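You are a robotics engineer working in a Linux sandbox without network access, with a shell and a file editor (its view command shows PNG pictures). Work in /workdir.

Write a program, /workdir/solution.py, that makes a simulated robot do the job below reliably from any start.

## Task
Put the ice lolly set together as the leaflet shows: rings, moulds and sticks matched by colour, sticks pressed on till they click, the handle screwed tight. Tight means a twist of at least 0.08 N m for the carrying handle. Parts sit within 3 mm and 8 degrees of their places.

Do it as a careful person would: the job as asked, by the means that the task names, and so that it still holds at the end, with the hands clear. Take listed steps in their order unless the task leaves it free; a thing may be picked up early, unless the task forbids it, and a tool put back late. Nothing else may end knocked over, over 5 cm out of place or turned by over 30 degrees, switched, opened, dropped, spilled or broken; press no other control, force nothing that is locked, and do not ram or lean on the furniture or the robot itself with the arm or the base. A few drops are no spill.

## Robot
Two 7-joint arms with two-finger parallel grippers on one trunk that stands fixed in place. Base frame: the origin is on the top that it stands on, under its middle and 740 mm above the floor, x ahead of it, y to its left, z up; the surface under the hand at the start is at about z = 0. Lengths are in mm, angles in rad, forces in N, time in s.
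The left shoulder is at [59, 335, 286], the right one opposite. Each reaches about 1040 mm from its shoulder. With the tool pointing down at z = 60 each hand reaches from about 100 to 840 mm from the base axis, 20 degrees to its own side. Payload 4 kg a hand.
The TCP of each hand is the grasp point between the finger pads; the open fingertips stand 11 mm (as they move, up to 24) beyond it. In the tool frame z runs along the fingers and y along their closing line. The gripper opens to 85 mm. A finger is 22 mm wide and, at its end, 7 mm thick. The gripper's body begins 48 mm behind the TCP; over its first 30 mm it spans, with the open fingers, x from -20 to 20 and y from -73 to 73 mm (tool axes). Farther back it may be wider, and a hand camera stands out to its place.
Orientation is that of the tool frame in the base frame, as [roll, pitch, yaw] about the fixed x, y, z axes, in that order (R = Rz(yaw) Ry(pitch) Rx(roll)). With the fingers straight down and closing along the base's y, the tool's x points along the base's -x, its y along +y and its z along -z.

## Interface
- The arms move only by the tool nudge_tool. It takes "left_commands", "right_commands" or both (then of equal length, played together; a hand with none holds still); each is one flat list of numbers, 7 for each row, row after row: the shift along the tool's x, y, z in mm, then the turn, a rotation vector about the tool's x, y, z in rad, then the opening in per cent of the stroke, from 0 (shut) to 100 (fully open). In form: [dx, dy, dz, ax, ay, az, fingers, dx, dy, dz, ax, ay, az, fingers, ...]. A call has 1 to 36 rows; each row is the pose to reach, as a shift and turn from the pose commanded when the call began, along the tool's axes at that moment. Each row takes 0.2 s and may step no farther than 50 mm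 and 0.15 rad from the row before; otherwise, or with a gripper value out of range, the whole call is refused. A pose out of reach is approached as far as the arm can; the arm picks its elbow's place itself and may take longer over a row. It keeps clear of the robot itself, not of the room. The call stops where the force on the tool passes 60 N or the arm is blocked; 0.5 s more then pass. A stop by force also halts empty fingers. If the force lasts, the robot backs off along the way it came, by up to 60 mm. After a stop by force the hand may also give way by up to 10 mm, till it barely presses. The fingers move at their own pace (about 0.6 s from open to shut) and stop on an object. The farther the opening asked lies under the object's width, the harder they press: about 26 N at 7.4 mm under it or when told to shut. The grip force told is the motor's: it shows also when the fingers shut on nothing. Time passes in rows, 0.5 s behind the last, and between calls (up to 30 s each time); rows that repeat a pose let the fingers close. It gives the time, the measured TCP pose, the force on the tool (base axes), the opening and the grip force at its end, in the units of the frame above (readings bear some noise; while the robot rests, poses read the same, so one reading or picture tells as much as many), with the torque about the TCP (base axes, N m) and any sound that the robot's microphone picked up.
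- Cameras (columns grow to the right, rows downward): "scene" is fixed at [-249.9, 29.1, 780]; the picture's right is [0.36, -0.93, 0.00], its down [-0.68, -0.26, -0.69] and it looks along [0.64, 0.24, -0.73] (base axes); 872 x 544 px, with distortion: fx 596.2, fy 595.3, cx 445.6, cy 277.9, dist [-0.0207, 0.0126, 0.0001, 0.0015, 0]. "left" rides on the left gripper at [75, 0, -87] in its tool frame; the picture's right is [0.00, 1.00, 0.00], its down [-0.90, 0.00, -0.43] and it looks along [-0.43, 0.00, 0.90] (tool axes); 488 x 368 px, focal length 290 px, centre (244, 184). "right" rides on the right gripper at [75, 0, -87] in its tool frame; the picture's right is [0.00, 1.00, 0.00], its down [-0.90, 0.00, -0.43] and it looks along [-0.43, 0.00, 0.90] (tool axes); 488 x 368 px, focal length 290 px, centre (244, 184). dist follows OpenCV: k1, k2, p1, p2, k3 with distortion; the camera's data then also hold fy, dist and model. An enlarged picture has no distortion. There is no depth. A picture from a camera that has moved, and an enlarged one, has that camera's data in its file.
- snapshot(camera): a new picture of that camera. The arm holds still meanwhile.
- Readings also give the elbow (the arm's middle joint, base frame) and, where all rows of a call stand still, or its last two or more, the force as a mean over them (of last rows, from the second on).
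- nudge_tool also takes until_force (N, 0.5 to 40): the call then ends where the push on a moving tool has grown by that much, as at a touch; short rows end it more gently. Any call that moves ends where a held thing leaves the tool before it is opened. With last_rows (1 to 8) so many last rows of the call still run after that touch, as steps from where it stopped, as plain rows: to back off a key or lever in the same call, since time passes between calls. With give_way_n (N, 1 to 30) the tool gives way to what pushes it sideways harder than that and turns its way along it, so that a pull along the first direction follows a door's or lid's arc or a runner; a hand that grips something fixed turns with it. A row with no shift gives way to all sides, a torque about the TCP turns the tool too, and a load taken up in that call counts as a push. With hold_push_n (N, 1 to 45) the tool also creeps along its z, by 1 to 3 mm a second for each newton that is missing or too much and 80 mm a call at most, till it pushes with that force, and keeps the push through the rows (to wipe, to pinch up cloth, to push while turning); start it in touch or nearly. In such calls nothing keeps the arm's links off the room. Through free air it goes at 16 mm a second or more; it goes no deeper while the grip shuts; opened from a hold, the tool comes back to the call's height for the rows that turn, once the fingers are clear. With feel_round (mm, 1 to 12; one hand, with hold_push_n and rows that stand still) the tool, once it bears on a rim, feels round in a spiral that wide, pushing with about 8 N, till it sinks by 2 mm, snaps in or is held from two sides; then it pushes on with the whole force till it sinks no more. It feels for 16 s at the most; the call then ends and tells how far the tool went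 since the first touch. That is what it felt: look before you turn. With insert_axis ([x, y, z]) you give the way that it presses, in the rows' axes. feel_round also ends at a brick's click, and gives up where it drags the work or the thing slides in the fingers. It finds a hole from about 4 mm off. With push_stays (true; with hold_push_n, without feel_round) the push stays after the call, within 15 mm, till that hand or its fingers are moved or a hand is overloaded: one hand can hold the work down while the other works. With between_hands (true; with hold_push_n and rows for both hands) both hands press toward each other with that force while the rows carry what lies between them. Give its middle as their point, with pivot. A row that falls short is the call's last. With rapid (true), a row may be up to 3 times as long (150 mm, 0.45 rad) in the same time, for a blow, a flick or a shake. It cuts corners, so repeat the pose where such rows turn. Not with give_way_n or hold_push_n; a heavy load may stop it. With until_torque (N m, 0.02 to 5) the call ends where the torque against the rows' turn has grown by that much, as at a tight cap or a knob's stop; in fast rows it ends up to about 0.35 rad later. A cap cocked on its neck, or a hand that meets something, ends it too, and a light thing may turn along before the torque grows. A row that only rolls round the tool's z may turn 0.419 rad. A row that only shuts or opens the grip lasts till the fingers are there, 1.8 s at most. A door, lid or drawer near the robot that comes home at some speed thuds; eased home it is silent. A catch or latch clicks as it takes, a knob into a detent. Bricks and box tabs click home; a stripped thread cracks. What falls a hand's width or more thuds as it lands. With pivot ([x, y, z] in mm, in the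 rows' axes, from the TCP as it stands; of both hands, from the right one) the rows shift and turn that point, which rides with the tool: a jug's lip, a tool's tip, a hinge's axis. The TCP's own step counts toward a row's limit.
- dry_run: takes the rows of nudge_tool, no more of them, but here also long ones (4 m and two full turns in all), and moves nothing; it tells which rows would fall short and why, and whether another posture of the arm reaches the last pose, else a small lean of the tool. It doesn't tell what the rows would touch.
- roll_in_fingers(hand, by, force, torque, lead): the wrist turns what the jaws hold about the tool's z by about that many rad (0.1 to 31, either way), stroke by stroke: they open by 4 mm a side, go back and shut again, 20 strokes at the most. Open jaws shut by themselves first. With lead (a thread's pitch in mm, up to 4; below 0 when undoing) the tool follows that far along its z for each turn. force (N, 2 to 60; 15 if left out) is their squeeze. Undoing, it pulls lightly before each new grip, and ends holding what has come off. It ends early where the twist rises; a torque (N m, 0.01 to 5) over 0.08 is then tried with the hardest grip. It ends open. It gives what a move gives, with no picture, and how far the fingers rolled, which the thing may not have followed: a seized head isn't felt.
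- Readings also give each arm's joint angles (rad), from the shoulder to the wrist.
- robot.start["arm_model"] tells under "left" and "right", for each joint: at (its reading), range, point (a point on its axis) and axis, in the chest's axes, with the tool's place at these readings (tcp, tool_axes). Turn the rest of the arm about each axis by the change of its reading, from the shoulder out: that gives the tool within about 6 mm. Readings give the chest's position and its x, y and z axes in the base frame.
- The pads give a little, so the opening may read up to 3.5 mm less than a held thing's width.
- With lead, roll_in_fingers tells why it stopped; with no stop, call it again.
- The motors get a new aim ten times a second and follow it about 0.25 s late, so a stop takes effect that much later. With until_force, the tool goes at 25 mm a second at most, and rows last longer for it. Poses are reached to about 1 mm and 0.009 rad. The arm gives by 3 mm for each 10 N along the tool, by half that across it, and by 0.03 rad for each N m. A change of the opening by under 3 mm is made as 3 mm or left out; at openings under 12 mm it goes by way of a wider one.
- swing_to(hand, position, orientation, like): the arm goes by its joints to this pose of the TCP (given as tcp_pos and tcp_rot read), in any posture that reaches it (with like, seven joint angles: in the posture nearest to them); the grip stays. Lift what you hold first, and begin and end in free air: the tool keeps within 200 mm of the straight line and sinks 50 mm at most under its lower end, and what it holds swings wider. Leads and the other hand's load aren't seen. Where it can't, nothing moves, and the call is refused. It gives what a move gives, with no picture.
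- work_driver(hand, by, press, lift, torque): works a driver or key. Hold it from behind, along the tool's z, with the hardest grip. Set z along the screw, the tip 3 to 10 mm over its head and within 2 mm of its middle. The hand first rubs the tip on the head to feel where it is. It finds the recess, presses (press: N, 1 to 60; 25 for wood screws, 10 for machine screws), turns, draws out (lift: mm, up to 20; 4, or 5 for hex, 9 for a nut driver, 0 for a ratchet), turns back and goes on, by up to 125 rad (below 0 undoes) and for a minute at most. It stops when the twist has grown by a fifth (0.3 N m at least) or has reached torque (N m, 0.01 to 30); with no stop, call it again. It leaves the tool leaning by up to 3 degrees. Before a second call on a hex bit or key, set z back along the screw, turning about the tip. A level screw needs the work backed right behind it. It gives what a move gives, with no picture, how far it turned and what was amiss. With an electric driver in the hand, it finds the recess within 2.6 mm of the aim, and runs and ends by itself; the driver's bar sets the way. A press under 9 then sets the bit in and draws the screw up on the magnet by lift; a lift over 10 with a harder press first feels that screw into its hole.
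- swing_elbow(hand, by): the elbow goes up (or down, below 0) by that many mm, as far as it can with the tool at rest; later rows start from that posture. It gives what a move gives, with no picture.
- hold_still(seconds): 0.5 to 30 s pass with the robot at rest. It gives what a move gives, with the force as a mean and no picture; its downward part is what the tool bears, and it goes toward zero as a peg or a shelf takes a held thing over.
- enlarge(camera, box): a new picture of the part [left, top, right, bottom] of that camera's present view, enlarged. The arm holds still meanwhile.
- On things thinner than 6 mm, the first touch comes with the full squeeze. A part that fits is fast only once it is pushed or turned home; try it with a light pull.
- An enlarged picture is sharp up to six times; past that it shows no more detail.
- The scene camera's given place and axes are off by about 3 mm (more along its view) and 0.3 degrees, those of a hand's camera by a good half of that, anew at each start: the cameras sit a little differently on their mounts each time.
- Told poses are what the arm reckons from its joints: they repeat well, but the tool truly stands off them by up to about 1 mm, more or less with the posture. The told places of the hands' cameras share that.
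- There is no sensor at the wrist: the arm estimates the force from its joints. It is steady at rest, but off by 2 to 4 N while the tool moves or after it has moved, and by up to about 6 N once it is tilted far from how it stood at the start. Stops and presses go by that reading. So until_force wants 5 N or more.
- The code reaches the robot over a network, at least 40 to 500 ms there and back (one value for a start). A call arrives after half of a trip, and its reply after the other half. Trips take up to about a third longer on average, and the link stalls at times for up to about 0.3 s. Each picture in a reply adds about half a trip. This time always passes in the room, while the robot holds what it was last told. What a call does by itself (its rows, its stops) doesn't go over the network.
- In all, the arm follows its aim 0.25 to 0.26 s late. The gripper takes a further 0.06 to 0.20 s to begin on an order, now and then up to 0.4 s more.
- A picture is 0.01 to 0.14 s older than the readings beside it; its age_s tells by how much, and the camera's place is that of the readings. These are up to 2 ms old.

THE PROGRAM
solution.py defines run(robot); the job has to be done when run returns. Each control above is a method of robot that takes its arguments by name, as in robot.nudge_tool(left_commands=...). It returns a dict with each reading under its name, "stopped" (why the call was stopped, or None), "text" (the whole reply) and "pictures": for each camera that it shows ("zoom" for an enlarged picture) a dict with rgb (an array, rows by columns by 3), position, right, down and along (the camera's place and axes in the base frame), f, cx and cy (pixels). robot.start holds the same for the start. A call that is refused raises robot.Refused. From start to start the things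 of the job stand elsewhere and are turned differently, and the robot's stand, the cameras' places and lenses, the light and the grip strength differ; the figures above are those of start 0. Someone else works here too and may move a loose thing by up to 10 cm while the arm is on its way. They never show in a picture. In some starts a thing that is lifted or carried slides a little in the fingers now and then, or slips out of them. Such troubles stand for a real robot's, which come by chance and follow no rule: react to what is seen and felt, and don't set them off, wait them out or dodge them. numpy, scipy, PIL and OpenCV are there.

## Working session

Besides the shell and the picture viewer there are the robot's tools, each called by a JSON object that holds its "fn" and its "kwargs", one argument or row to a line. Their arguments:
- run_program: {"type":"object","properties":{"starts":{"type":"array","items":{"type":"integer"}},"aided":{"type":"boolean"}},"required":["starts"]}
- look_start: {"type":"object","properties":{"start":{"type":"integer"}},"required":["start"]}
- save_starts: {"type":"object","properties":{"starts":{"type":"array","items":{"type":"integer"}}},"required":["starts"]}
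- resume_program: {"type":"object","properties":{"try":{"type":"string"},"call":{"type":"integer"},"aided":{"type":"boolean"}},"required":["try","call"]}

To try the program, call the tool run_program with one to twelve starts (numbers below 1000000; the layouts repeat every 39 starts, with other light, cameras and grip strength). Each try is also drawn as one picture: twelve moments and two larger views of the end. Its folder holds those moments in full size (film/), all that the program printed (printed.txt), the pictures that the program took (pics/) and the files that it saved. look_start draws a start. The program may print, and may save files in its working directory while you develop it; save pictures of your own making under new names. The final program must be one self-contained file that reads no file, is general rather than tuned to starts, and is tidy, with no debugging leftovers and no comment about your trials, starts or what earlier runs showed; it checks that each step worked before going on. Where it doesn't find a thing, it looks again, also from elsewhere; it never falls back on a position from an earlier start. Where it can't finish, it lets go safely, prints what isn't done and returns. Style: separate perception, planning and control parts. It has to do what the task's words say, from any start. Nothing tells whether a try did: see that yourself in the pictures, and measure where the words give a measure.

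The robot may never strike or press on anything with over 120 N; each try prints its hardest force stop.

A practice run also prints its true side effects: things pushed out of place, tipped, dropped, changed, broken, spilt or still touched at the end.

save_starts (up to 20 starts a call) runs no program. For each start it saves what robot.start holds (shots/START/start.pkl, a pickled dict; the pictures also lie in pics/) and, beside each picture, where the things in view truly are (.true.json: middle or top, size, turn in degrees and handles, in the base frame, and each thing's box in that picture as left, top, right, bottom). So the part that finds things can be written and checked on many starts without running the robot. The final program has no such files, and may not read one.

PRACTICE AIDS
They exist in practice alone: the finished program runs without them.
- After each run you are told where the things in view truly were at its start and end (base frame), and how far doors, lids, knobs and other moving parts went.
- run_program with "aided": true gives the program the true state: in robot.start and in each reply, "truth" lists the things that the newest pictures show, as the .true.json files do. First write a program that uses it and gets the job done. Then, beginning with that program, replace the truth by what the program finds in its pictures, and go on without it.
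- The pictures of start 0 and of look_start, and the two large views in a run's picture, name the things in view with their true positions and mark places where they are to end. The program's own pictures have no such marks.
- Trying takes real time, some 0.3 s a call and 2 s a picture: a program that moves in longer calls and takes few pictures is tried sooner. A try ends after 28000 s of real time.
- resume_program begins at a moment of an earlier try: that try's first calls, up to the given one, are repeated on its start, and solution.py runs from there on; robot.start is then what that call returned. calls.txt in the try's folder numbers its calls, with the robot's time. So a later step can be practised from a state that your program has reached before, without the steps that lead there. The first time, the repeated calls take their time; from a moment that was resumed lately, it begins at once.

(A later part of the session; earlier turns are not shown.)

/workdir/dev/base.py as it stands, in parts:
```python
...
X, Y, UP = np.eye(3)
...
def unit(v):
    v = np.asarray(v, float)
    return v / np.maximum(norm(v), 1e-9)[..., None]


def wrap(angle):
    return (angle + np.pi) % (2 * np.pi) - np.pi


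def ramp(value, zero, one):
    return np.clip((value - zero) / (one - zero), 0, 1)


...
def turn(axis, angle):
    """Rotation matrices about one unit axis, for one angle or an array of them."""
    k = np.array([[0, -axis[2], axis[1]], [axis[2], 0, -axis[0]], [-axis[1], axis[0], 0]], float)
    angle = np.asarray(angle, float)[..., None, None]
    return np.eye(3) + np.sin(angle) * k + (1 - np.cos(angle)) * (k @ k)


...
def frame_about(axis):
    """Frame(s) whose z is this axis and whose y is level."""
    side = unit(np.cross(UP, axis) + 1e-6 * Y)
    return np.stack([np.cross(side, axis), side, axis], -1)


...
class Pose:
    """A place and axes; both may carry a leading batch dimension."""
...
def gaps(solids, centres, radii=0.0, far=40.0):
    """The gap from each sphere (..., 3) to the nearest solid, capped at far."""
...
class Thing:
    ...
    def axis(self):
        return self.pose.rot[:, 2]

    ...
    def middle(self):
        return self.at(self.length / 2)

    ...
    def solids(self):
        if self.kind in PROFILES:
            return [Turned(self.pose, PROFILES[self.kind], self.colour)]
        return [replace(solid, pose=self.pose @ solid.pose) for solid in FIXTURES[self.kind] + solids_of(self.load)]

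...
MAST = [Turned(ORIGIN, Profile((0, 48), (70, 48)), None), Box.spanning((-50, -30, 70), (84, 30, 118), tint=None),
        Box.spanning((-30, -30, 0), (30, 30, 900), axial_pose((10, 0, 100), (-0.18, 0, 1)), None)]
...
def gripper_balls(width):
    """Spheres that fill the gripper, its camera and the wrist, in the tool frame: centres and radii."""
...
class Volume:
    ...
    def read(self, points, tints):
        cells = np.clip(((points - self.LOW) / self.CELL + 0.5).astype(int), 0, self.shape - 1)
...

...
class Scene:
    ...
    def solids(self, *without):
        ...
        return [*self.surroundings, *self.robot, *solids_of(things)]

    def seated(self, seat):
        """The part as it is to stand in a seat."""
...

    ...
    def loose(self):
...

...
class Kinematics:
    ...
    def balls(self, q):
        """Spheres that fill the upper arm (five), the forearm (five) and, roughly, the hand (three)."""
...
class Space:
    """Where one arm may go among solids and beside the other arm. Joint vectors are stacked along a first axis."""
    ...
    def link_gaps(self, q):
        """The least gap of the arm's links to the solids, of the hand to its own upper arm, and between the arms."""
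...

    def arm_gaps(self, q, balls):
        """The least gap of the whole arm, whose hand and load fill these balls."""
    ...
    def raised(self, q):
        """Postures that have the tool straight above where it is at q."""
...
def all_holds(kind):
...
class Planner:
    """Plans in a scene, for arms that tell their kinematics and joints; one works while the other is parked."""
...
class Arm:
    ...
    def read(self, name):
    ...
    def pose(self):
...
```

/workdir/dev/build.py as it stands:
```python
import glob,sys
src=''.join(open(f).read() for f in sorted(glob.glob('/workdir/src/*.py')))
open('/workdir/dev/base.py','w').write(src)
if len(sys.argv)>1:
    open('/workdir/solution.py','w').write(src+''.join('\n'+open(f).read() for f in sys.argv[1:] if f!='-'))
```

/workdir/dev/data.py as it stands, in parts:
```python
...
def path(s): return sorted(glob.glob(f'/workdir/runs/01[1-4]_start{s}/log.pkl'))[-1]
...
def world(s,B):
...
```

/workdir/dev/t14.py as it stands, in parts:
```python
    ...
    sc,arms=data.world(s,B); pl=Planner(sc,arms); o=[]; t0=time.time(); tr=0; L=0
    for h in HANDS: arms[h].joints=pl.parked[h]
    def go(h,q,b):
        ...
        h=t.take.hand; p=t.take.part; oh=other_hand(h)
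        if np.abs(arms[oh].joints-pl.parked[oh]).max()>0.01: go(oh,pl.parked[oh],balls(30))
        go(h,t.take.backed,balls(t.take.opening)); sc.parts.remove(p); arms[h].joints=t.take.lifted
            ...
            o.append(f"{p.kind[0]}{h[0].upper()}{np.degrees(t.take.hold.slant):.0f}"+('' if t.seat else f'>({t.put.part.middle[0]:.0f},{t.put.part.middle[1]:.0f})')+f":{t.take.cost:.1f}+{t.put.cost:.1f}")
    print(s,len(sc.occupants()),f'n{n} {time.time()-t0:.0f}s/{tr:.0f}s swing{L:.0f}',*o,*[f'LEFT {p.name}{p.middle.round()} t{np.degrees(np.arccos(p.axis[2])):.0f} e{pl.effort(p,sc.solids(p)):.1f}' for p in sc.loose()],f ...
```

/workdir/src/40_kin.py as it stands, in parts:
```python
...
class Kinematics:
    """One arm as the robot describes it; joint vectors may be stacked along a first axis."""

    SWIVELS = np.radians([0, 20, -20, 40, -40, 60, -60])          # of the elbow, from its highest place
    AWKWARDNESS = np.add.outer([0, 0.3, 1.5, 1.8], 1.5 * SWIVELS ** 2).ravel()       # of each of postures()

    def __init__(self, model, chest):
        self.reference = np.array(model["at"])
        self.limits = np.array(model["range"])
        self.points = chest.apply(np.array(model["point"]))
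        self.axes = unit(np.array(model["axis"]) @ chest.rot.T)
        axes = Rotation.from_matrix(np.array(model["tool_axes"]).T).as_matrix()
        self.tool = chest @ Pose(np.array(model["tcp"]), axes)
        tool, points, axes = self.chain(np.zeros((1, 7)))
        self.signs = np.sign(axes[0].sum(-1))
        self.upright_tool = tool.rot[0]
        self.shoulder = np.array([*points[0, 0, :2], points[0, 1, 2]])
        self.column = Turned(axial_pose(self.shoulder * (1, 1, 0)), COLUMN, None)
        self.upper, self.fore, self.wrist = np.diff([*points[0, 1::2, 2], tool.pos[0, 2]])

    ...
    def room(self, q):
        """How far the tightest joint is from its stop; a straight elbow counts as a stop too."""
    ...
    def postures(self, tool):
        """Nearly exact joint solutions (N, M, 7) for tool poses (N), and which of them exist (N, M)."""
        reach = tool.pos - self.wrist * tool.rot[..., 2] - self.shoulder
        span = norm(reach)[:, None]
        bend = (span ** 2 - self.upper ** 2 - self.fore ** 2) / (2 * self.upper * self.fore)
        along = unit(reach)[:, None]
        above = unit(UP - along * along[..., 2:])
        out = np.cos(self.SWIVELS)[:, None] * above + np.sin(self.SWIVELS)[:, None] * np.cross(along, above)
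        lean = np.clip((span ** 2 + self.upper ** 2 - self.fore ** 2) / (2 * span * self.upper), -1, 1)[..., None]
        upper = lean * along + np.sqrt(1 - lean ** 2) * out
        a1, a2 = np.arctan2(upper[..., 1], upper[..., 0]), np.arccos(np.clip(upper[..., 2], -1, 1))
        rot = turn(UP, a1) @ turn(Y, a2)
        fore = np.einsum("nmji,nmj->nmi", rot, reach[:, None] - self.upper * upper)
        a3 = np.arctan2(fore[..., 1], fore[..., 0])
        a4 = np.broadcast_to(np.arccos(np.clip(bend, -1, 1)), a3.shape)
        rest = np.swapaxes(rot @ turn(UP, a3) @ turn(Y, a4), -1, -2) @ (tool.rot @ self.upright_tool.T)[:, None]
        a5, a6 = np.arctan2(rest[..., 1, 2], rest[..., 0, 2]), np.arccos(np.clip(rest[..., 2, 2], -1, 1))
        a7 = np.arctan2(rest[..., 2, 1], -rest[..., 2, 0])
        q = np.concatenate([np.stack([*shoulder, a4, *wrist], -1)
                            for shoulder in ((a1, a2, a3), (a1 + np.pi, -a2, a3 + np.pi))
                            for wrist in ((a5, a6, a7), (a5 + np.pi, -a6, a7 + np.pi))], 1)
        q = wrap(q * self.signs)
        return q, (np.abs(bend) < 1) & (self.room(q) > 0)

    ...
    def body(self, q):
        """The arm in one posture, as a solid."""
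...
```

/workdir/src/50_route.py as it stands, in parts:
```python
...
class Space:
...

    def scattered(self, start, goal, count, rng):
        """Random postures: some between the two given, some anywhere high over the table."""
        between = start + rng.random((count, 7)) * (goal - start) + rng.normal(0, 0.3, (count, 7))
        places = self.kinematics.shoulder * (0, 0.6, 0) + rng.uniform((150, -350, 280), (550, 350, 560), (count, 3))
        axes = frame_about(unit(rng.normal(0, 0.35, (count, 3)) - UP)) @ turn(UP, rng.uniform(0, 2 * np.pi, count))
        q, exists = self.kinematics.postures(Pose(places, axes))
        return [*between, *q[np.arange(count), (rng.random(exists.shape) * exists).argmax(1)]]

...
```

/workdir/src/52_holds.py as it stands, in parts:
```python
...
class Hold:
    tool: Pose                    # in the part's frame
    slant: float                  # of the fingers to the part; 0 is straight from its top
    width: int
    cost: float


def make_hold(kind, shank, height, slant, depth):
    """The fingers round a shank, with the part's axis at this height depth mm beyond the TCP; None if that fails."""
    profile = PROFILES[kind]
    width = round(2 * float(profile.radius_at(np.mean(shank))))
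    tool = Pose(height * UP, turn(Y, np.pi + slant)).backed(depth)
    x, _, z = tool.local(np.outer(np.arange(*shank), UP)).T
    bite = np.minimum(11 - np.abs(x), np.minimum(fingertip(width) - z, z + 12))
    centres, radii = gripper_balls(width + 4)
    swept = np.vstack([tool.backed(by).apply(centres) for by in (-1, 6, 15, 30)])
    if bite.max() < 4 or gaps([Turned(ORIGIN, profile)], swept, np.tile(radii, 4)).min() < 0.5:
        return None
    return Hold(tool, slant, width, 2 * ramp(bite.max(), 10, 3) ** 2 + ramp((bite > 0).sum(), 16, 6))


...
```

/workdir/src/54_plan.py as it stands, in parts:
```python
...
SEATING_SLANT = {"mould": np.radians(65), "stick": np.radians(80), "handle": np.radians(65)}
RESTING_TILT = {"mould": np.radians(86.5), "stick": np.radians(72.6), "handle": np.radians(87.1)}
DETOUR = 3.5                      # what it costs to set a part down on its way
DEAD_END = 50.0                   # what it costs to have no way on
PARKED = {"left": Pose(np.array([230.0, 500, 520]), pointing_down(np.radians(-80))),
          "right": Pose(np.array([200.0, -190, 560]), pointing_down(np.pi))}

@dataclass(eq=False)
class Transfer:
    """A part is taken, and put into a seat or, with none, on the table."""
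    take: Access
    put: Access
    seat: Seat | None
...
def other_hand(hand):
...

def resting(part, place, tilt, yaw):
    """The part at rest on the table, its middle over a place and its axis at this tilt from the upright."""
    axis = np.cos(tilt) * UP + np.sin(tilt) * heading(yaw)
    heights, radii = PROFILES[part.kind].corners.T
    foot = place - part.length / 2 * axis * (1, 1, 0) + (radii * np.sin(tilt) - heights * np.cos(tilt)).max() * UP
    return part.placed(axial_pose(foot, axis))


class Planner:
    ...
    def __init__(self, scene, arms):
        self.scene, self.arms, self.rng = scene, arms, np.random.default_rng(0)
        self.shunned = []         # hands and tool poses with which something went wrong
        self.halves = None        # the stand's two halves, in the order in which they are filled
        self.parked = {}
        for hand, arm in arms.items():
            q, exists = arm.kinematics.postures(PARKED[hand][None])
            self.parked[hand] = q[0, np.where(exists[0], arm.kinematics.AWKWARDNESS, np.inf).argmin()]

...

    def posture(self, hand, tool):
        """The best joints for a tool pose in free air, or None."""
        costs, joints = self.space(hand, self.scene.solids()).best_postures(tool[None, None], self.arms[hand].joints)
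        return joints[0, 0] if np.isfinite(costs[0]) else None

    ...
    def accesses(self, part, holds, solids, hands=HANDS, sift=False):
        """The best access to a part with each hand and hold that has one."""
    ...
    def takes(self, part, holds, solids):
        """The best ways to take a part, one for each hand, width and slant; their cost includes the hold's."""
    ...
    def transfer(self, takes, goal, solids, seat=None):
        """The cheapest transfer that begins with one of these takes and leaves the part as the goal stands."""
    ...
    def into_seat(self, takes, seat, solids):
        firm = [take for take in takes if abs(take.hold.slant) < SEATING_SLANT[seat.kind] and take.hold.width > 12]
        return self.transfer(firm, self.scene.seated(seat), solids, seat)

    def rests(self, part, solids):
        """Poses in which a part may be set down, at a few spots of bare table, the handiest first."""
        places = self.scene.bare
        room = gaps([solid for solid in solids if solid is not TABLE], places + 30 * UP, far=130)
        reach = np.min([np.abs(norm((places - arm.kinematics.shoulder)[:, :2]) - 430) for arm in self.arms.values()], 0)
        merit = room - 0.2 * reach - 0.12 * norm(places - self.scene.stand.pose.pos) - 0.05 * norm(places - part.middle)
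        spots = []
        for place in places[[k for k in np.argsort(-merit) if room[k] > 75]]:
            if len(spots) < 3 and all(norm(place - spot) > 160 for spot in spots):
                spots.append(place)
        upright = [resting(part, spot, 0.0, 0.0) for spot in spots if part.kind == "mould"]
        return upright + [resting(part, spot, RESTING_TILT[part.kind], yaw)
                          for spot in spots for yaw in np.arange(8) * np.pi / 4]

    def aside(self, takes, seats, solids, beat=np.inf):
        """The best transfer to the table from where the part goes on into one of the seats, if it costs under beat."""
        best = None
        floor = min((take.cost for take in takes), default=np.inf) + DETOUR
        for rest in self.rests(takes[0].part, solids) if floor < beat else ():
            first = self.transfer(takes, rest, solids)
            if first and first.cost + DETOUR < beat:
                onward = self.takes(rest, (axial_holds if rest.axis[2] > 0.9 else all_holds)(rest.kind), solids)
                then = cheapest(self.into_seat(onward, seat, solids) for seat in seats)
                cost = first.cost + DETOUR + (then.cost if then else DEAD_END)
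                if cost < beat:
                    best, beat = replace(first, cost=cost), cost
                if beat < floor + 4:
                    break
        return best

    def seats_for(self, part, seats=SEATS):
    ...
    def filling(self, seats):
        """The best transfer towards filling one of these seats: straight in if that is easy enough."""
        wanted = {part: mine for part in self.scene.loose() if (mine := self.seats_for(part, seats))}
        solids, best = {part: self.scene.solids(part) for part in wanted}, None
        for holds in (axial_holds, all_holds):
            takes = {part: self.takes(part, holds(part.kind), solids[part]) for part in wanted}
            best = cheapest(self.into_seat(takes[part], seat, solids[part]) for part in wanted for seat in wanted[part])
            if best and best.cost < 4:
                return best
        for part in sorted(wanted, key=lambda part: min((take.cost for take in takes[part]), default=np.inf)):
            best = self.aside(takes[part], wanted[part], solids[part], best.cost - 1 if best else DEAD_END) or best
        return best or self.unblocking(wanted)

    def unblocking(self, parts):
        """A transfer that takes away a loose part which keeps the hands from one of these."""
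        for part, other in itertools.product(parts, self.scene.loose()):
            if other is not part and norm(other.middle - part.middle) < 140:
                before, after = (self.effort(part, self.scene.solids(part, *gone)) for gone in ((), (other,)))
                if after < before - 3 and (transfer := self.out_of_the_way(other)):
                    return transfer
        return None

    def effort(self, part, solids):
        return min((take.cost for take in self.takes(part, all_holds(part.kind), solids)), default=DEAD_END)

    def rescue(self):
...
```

```bash
cd /workdir && python3 - <<'E'
p='src/40_kin.py'; s=open(p).read()
s=s.replace('''    AWKWARDNESS = np.add.outer([0, 0.3, 1.5, 1.8], 1.5 * SWIVELS ** 2).ravel()       # of each of postures()
''','''    AWKWARDNESS = np.tile(1.5 * SWIVELS ** 2, 2)                  # of each of postures()
''')
s=s.replace('''        self.limits = np.array(model["range"])
''','''        self.limits = np.array(model["range"])
        self.limits[0] = np.clip(self.limits[0], -2.4, 2.4)       # the arm isn't to swing round behind the robot
''')
a=s.index('        q = np.concatenate([np.stack([*shoulder'); b=s.index('        q = wrap(q * self.signs)')
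s=s[:a]+'''        over = np.abs(a3) > np.pi / 2             # the upper arm leans back, past the upright
        a1, a2, a3 = a1 + np.pi * over, np.where(over, -a2, a2), a3 + np.pi * over
        q = np.concatenate([np.stack([a1, a2, a3, a4, *wrist], -1)
                            for wrist in ((a5, a6, a7), (a5 + np.pi, -a6, a7 + np.pi))], 1)
'''+s[b:]
open(p,'w').write(s)
p='src/54_plan.py'; s=open(p).read()
a=s.index('PARKED = {'); b=s.index('\n\n\n@dataclass(eq=False)\nclass Transfer')
s=s[:a]+'PARKED = np.array([0.85, -0.25, 0, 1.65, 0, 1.7, 0])              # the joints of an idle arm: folded, the hand high'+s[b:]
a=s.index('        self.parked = {}'); b=s.index('    def posture(')
s=s[:a]+'''
    def space(self, hand, solids, other_joints=PARKED):
        return Space(self.arms[hand].kinematics, solids, self.arms[other_hand(hand)].kinematics.body(other_joints))

'''+s[b:]
open(p,'w').write(s)
p='dev/t14.py'; s=open(p).read()
s=s.replace("pl.parked[h]","PARKED").replace("pl.parked[oh]","PARKED")
s+='''    if '-v' in __import__('os').environ.get('V',''):
        for p in sc.loose():
            so=sc.solids(p); T=pl.takes(p,all_holds(p.kind),so); print([(t.hand[0],round(np.degrees(t.hold.slant)),t.hold.width,round(t.cost,1)) for t in T])
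            seat=pl.seats_for(p)[0]; g=sc.seated(seat); print(g.pose.pos.round())
            print('puts',sorted({(h[0],round(np.degrees(k.slant))) for h,k in pl.accesses(g,all_holds(p.kind),so,sift=True)}))
            for r in pl.rests(p,so):
                f=pl.transfer(T,r,so); on=pl.takes(r,all_holds(p.kind),so)
                print(r.middle.round(),r.axis.round(1),f and round(f.cost,1),sorted({(t.hand[0],round(np.degrees(t.hold.slant))) for t in on if abs(t.hold.slant)<1.4 and t.hold.width>12}))
'''
open(p,'w').write(s)
E
export OMP_NUM_THREADS=1 OPENBLAS_NUM_THREADS=1; python3 dev/build.py; python3 dev/t14.py 6 30 > v/a.txt 2>&1 & V=-v python3 dev/t14.py 36 | cut -c1-260| head -16; wait; cat v/a.txt
```

```text
36 12 n12 14s/2s swing106 sL75:4.6+1.7 hR-45:5.4+2.6 LEFT blue stick[268. 173.  23.] t111 e1.2
[('l', -135, 8, np.float64(4.3)), ('l', -105, 8, np.float64(2.5)), ('l', 105, 8, np.float64(2.3)), ('l', -90, 8, np.float64(1.6)), ('l', 90, 8, np.float64(1.2))]
[303. 232.  35.]
puts [('l', -75), ('l', -60), ('l', -45), ('l', -30), ('l', -15), ('l', 0), ('l', 15), ('l', 30), ('l', 45), ('l', 60), ('l', 75), ('r', -60), ('r', -45), ('r', -30), ('r', -15), ('r', 15), ('r', 30), ('r', 45), ('r', 60)]
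[340. 620.  18.] [1.  0.  0.3] None [('l', -75), ('l', -60), ('l', -45), ('l', -30), ('l', 30), ('l', 45), ('l', 60), ('l', 75)]
[340. 620.  18.] [0.7 0.7 0.3] None [('l', -75), ('l', -60), ('l', -45), ('l', 45), ('l', 60), ('l', 75)]
[340. 620.  18.] [0.  1.  0.3] None [('l', -75), ('l', -60), ('l', -45), ('l', -30), ('l', 30), ('l', 45), ('l', 60), ('l', 75)]
[340. 620.  18.] [-0.7  0.7  0.3] None [('l', -75), ('l', -60), ('l', -45), ('l', -30), ('l', -15), ('l', 0), ('l', 15), ('l', 30), ('l', 45), ('l', 60), ('l', 75)]
[340. 620.  18.] [-1.   0.   0.3] None [('l', -75), ('l', -60), ('l', -45), ('l', -30), ('l', -15), ('l', 0), ('l', 15), ('l', 30), ('l', 45), ('l', 60), ('l', 75), ('r', -75), ('r', 75)]
[340. 620.  18.] [-0.7 -0.7  0.3] None [('l', -75), ('l', -60), ('l', -45), ('l', 45), ('l', 60), ('l', 75), ('r', -45), ('r', -30), ('r', 30), ('r', 45)]
[340. 620.  18.] [-0.  -1.   0.3] None [('l', -75), ('l', -60), ('l', -45), ('l', -30), ('l', -15), ('l', 15), ('l', 30), ('l', 45), ('l', 60), ('l', 75), ('r', -15), ('r', 15)]
[340. 620.  18.] [ 0.7 -0.7  0.3] None [('l', -75), ('l', -60), ('l', -45), ('l', -30), ('l', -15), ('l', 15), ('l', 30), ('l', 45), ('l', 60), ('l', 75), ('r', -60), ('r', -45), ('r', 45), ('r', 60)]
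[240. 480.  18.] [1.  0.  0.3] None [('l', -75), ('l', -60), ('l', -45), ('l', -30), ('l', -15), ('l', 15), ('l', 30), ('l', 45), ('l', 60), ('l', 75), ('r', -75), ('r', -60), ('r', 60), ('r', 75)]
[240. 480.  18.] [0.7 0.7 0.3] None [('l', -75), ('l', -60), ('l', -45), ('l', -30), ('l', -15), ('l', 15), ('l', 30), ('l', 45), ('l', 60), ('l', 75)]
[240. 480.  18.] [0.  1.  0.3] None [('l', -75), ('l', -60), ('l', -45), ('l', -30), ('l', -15), ('l', 0), ('l', 15), ('l', 30), ('l', 45), ('l', 60), ('l', 75)]
[240. 480.  18.] [-0.7  0.7  0.3] None [('l', -75), ('l', -60), ('l', -45), ('l', -30), ('l', -15), ('l', 0), ('l', 15), ('l', 30), ('l', 45), ('l', 60), ('l', 75)]
6 13 n15 30s/8s swing130 NOROUTE right [[1.59, 0.62, 0.0, 1.59, 0.08, 0.77, -1.19], [0.94, 0.48, 0.0, 2.1, -0.21, 1.23, -0.79]] [ 9. 30.] [34. 60.] [[67.0, 220.0, 139.0], [114.0, -152.0, 155.0]] sR-105>(140,-160):4.0+0.5 sL-60:1.0+1.6 hR60>(140,-160):8.2+0.3
30 12 n15 26s/7s swing143 mL120>(300,620):4.8+0.5 sL-75>(300,620):1.7+0.4 sL-75>(300,620):1.9+0.1 NOROUTE right [[0.85, -0.25, 0.0, 1.65, 0.0, 1.7, 0.0], [1.54, 0.84, -0.47, 1.37, 0.66, 1.45, 0.22]] [30. 12.] [60. 17.] [[203.0, -165.0, 438.0], [67.0, 148.0, 137.0]] NOROUTE right [[1.43, 0.76, -0.5, 1.48, 0.69, 1.41, 0.25], [0.85, 0.76, 0.0, 1.39, -1.36, 0.83, 1.9]] [30. 30.] [41. 60.] [[112.0, 123.0, 150.0], [355.0, 345.0, 265.0]] hR60:3.3+1.2 LEFT blue stick[285. 260.  23.] t111 e0.5
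```

```bash
cd /workdir && cat > dev/t15.py <<'E'
import sys,time; sys.path.insert(0,'dev')
import data,base as B
from base import *
np.set_printoptions(linewidth=200,suppress=True)
sc,arms=data.world(30,B); pl=Planner(sc,arms)
sp=pl.space('right',sc.solids(*sc.parts)); k=arms['right'].kinematics
for a,b in [([1.43, 0.76, -0.5, 1.48, 0.69, 1.41, 0.25], [0.85, 0.76, 0.0, 1.39, -1.36, 0.83, 1.9]),([1.54, 0.84, -0.47, 1.37, 0.66, 1.45, 0.22],PARKED)]:
    q=np.linspace(a,b,12); print(sp.arm_gaps(q,gripper_balls(30)).round(),sp.link_gaps(q).round())
    r=np.array(sp.raised(np.array(a))); print(r.round(2),sp.arm_gaps(r,gripper_balls(30)).round(),sp.link_gaps(r).round())
    c,rad=k.balls(q[:1]); print(c[0].round().tolist(), gaps(MAST,c,rad,far=99).round())
E
export OMP_NUM_THREADS=1 OPENBLAS_NUM_THREADS=1; python3 dev/t15.py
```

```text
[ 30.  30.   5. -30. -64. -85. -74. -43.  -7.  24.  30.  30.] [ 40.  40.  10. -25. -59. -80. -69. -38.  -2.  29.  56.  60.]
[[ 1.42  0.7  -0.52  1.42  0.66  1.51  0.31]
 [ 1.42  0.63 -0.53  1.29  0.63  1.67  0.4 ]
 [ 1.45  0.58 -0.54  1.04  0.64  1.93  0.54]] [30. 30. -5.] [39. 39.  0.]
[[73.0, -274.0, 347.0], [82.0, -217.0, 409.0], [90.0, -160.0, 470.0], [98.0, -103.0, 532.0], [106.0, -46.0, 593.0], [82.0, 1.0, 560.0], [57.0, 48.0, 527.0], [32.0, 96.0, 493.0], [7.0, 143.0, 460.0], [-17.0, 190.0, 427.0], [22.0, 170.0, 343.0], [44.0, 167.0, 252.0], [97.0, 133.0, 184.0]] [[99. 99. 99. 90. 91. 66. 42. 40. 67. 99. 90. 61. 58.]]
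[ 11.  30.  30.  -7. -37. -47. -27.   0.  27.  30.  30.  30.] [ 16.  36.  42.  -2. -32. -42. -22.   5.  32.  60.  60.  60.]
[[ 1.54  0.78 -0.49  1.31  0.63  1.55  0.27]
 [ 1.54  0.71 -0.5   1.2   0.61  1.71  0.35]
 [ 1.57  0.66 -0.5   0.95  0.62  1.96  0.49]] [10. 10. 11.] [15. 15. 16.]
[[67.0, -268.0, 343.0], [69.0, -206.0, 399.0], [72.0, -143.0, 456.0], [74.0, -81.0, 512.0], [76.0, -19.0, 569.0], [48.0, 28.0, 537.0], [20.0, 74.0, 505.0], [-7.0, 121.0, 473.0], [-35.0, 167.0, 441.0], [-63.0, 213.0, 408.0], [-24.0, 193.0, 325.0], [-2.0, 188.0, 234.0], [50.0, 153.0, 166.0]] [[99. 99. 85. 55. 56. 29. 16. 43. 87. 99. 99. 78. 60.]]
```

```bash
cd /workdir && python3 - <<'E'
p='src/50_route.py'; s=open(p).read()
a=s.index('    def scattered(')
s=s[:a]+'''    def scattered(self, near, count, rng):
        """Random postures: some round those given, some between them, some anywhere high over the table."""
        one, other = rng.choice(near, (2, count))
        between = one + rng.random((count, 7)) * (other - one)
        places = self.kinematics.shoulder * (0, 0.6, 0) + rng.uniform((150, -350, 280), (550, 350, 520), (count, 3))
        axes = frame_about(unit(rng.normal(0, 0.35, (count, 3)) - UP)) @ turn(UP, rng.uniform(0, 2 * np.pi, count))
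        q, exists = self.kinematics.postures(Pose(places, axes))
        anywhere = q[np.arange(count), (rng.random(exists.shape) * exists).argmax(1)]
        return np.vstack([one, between, anywhere]) + rng.normal(0, 0.25, (3 * count, 7))

    def route(self, start, goal, balls, rng):
        """Postures from start to goal between which the joints may swing evenly, or None."""
        ends, halfway = np.array([start, goal]), (start + goal) / 2
        end_gaps = self.arm_gaps(ends, balls)
        near = np.array([halfway, *self.raised(start), *self.raised(goal), *self.raised(halfway)])
        for margin, count in ((self.MARGIN, 0), (self.MARGIN, 25), (0.8 * self.MARGIN, 60), (0.5 * self.MARGIN, 120)):

            def is_clear(q):
                away = np.abs(q[:, None] - ends) @ self.LEVERS
                return self.arm_gaps(q, balls) > np.minimum(margin, (np.minimum(end_gaps - 3, 10) + 0.05 * away).min(-1))

            nodes = np.vstack([near, self.scattered(near, count, rng)]) if count else near
            path = self.shortest(np.vstack([ends, nodes[(self.kinematics.room(nodes) > 0.05) & is_clear(nodes)]]), is_clear)
            if path is not None:
                return path
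        return None

    def shortest(self, nodes, is_clear):
        """The shortest clear path from the first node to the second; a swing is checked only once it is wanted."""
        steps = np.abs(nodes[:, None] - nodes)
        lengths, checked = steps.max(-1) + steps @ self.LEVERS / 1000 + 0.3, set()
        for _ in range(500):
            before, path = dijkstra(lengths, indices=1, return_predecessors=True)[1], [0]
            if before[0] < 0:
                break
            while path[-1] != 1:
                path.append(before[path[-1]])
            for a, b in set(zip(path, path[1:])) - checked:
                along = np.linspace(nodes[a], nodes[b], int(steps[a, b] @ self.LEVERS / 16) + 5)
                if not (is_clear(along[2::4]).all() and is_clear(along).all()):
                    lengths[a, b] = lengths[b, a] = 0
                    break
                checked.add((a, b))
            else:
                return nodes[path]
        return None
'''
open(p,'w').write(s)
p='src/54_plan.py'; s=open(p).read()
s=s.replace('''RESTING_TILT = {"mould": np.radians(86.5), "stick": np.radians(72.6), "handle": np.radians(87.1)}''',
'''# The tilts from the upright at which a part comes to rest on the table, the handier first.
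RESTING_TILTS = {"mould": np.radians([0, 86.5]), "stick": np.radians([72.6, 110.5]), "handle": np.radians([87.1])}''')
s=s.replace('''        upright = [resting(part, spot, 0.0, 0.0) for spot in spots if part.kind == "mould"]
        return upright + [resting(part, spot, RESTING_TILT[part.kind], yaw)
                          for spot in spots for yaw in np.arange(8) * np.pi / 4]
''','''        return [resting(part, spot, tilt, yaw) for tilt in RESTING_TILTS[part.kind] for spot in spots
                for yaw in np.arange(8 if tilt else 1) * np.pi / 4]
''')
s=s.replace('''firm = [take for take in takes if abs(take.hold.slant) < SEATING_SLANT[seat.kind] and take.hold.width > 12]''','''firm = [take for take in takes if abs(take.hold.slant) < SEATING_SLANT[seat.kind] and take.hold.firm]''')
s=s.replace('''                cost = first.cost + DETOUR + (then.cost if then else DEAD_END)
''','''                cost = first.cost + DETOUR + (then.cost if then else 3 * DETOUR + effort(onward))
''')
s=s.replace('''best.cost - 1 if best else DEAD_END) or best''','''best.cost - 1 if best else np.inf) or best''')
s=s.replace('''        return min((take.cost for take in self.takes(part, all_holds(part.kind), solids)), default=DEAD_END)
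''','''        return effort(self.takes(part, all_holds(part.kind), solids))
''')
s=s.replace('''DEAD_END = 50.0                   # what it costs to have no way on
''','')
s=s.replace('''def resting(''','''def effort(takes):
    """What the easiest of these takes costs, with the detour that an unfirm hold entails."""
    return min((take.cost + DETOUR * (not take.hold.firm) for take in takes), default=50.0)


def resting(''')
s=s.replace("key=lambda part: min((take.cost for take in takes[part]), default=np.inf))","key=lambda part: effort(takes[part]))")
s=s.replace("self.effort(","self.effort_for(").replace("def effort(self","def effort_for(self")
open(p,'w').write(s)
p='src/52_holds.py'; s=open(p).read()
s=s.replace('''    width: int
    cost: float
''','''    width: int
    cost: float
    firm: bool                    # whether the shank held stays outside when the part is seated
''')
s=s.replace("ramp((bite > 0).sum(), 16, 6))","ramp((bite > 0).sum(), 16, 6), shank[0] > 30)")
open(p,'w').write(s)
E
sed -i 's/pl.effort(/pl.effort_for(/' dev/t14.py
export OMP_NUM_THREADS=1 OPENBLAS_NUM_THREADS=1; python3 dev/build.py; (nohup python3 dev/t14.py $(seq 0 2 38) > v/a.txt 2>&1 &) ; (nohup python3 dev/t14.py $(seq 1 2 37) > v/b.txt 2>&1 &); sleep 560; cat v/a.txt v/b.txt | sort -n | cut -c1-330
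```

```text
0 13 n17 81s/7s swing187 sL-105>(240,460):2.9+1.0 sL-120>(260,480):3.2+0.8 sR60>(300,-160):3.0+0.2 hL90>(260,480):2.3+1.1
1 13 n15 58s/3s swing132 sL-120>(280,620):1.0+0.8 sL120>(280,620):2.4+0.1 sL75:3.5+1.6
2 13 n17 91s/3s swing173 sL-120>(280,620):1.3+0.7 sL0:2.7+1.2 sL105>(280,620):0.1+0.1 sL75:3.4+1.7 sL150>(280,620):1.7+0.5 sL75:3.6+1.5 hL105>(280,620):1.3+0.2
3 13 n15 37s/4s swing134 sL120>(440,520):0.9+1.1 hR-105>(540,-320):0.3+0.2
4 13 n14 9s/2s swing118 sL75>(360,620):8.7+0.2 hR-60:3.5+1.1
5 13 n14 17s/2s swing102 sL-120>(220,620):0.8+0.8
6 13 n15 54s/8s swing147 sR-105>(140,-160):4.0+0.5 sL-60:1.0+1.6 hR60>(140,-160):8.2+0.3
7 13 n14 32s/14s swing135 NOROUTE right [[0.85, -0.25, 0.0, 1.65, 0.0, 1.7, 0.0], [1.39, 0.69, -0.54, 1.59, -2.33, -1.08, -0.23]] [30. 26.] [60. 31.] [[203.0, -165.0, 438.0], [93.0, 192.0, 148.0]] sR75:1.9+3.2 sL120>(280,520):1.6+0.8 NOROUTE right [[1.55, 0.64, 0.0, 1.6, 0.22, 1.33, -0.21], [0.85, 0.57, 0.0, 1.76, 1.42, -0.61, -
8 13 n16 68s/3s swing183 sL-60:4.1+1.0 sL105>(240,500):1.4+0.9 sL-75:4.7+1.6 sL-105>(240,540):1.2+0.6 sR-60>(360,-140):3.9+1.5
9 13 n18 74s/24s swing181 mL90>(320,580):0.2+0.1 mL120>(320,580):2.7+0.5 sL75>(320,580):2.3+0.5 NOROUTE left [[1.31, 0.87, -0.46, 1.64, -2.23, -1.66, 0.77], [-0.91, 0.38, 0.0, 2.04, -0.32, 0.77, 1.93]] [23. 30.] [28. 60.] [[254.0, -20.0, 158.0], [333.0, 567.0, 137.0]] sL-60>(320,580):4.0+1.2 sL-90>(360,-80):10.3+0.3 hR60:3.5+1.2
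10 13 n16 65s/2s swing135 sL75>(300,620):4.1+0.2 sL-120>(300,620):1.1+0.8 hL-90>(300,620):1.0+0.1
11 13 n14 8s/2s swing129 sL105>(340,620):2.4+0.5
12 13 n18 139s/3s swing188 sL105>(360,620):1.1+0.5 sR-105>(420,-60):1.2+0.4 sL60>(360,620):2.6+1.1 sL135>(360,620):0.3+0.4 sL75:3.6+2.4 hL90>(360,620):0.7+0.3
13 13 n16 69s/14s swing220 sL105>(400,620):2.0+0.5 sR105>(380,-60):3.0+0.5 sR90>(380,-60):4.7+2.0 hR60:2.8+1.2
14 13 n14 8s/1s swing105 sL75:3.8+2.9 hL75>(360,620):2.0+0.2
15 13 n16 69s/3s swing152 sL-120>(300,620):0.6+0.1 sL-75:3.6+1.5 sR-75>(280,-80):5.5+0.3 sL-75:0.4+1.8 hL-105>(300,620):1.9+0.2
17 13 n17 59s/3s swing175 sL105>(320,580):1.2+0.6 sL75>(320,580):0.9+0.4 sL-105>(320,580):5.8+0.8 hR105>(460,240):2.5+0.3
19 13 n15 76s/2s swing132 sL90>(340,580):0.9+1.8 sL-120>(340,580):0.3+0.2 sL-75:3.6+1.5 hR60:3.9+1.1
```

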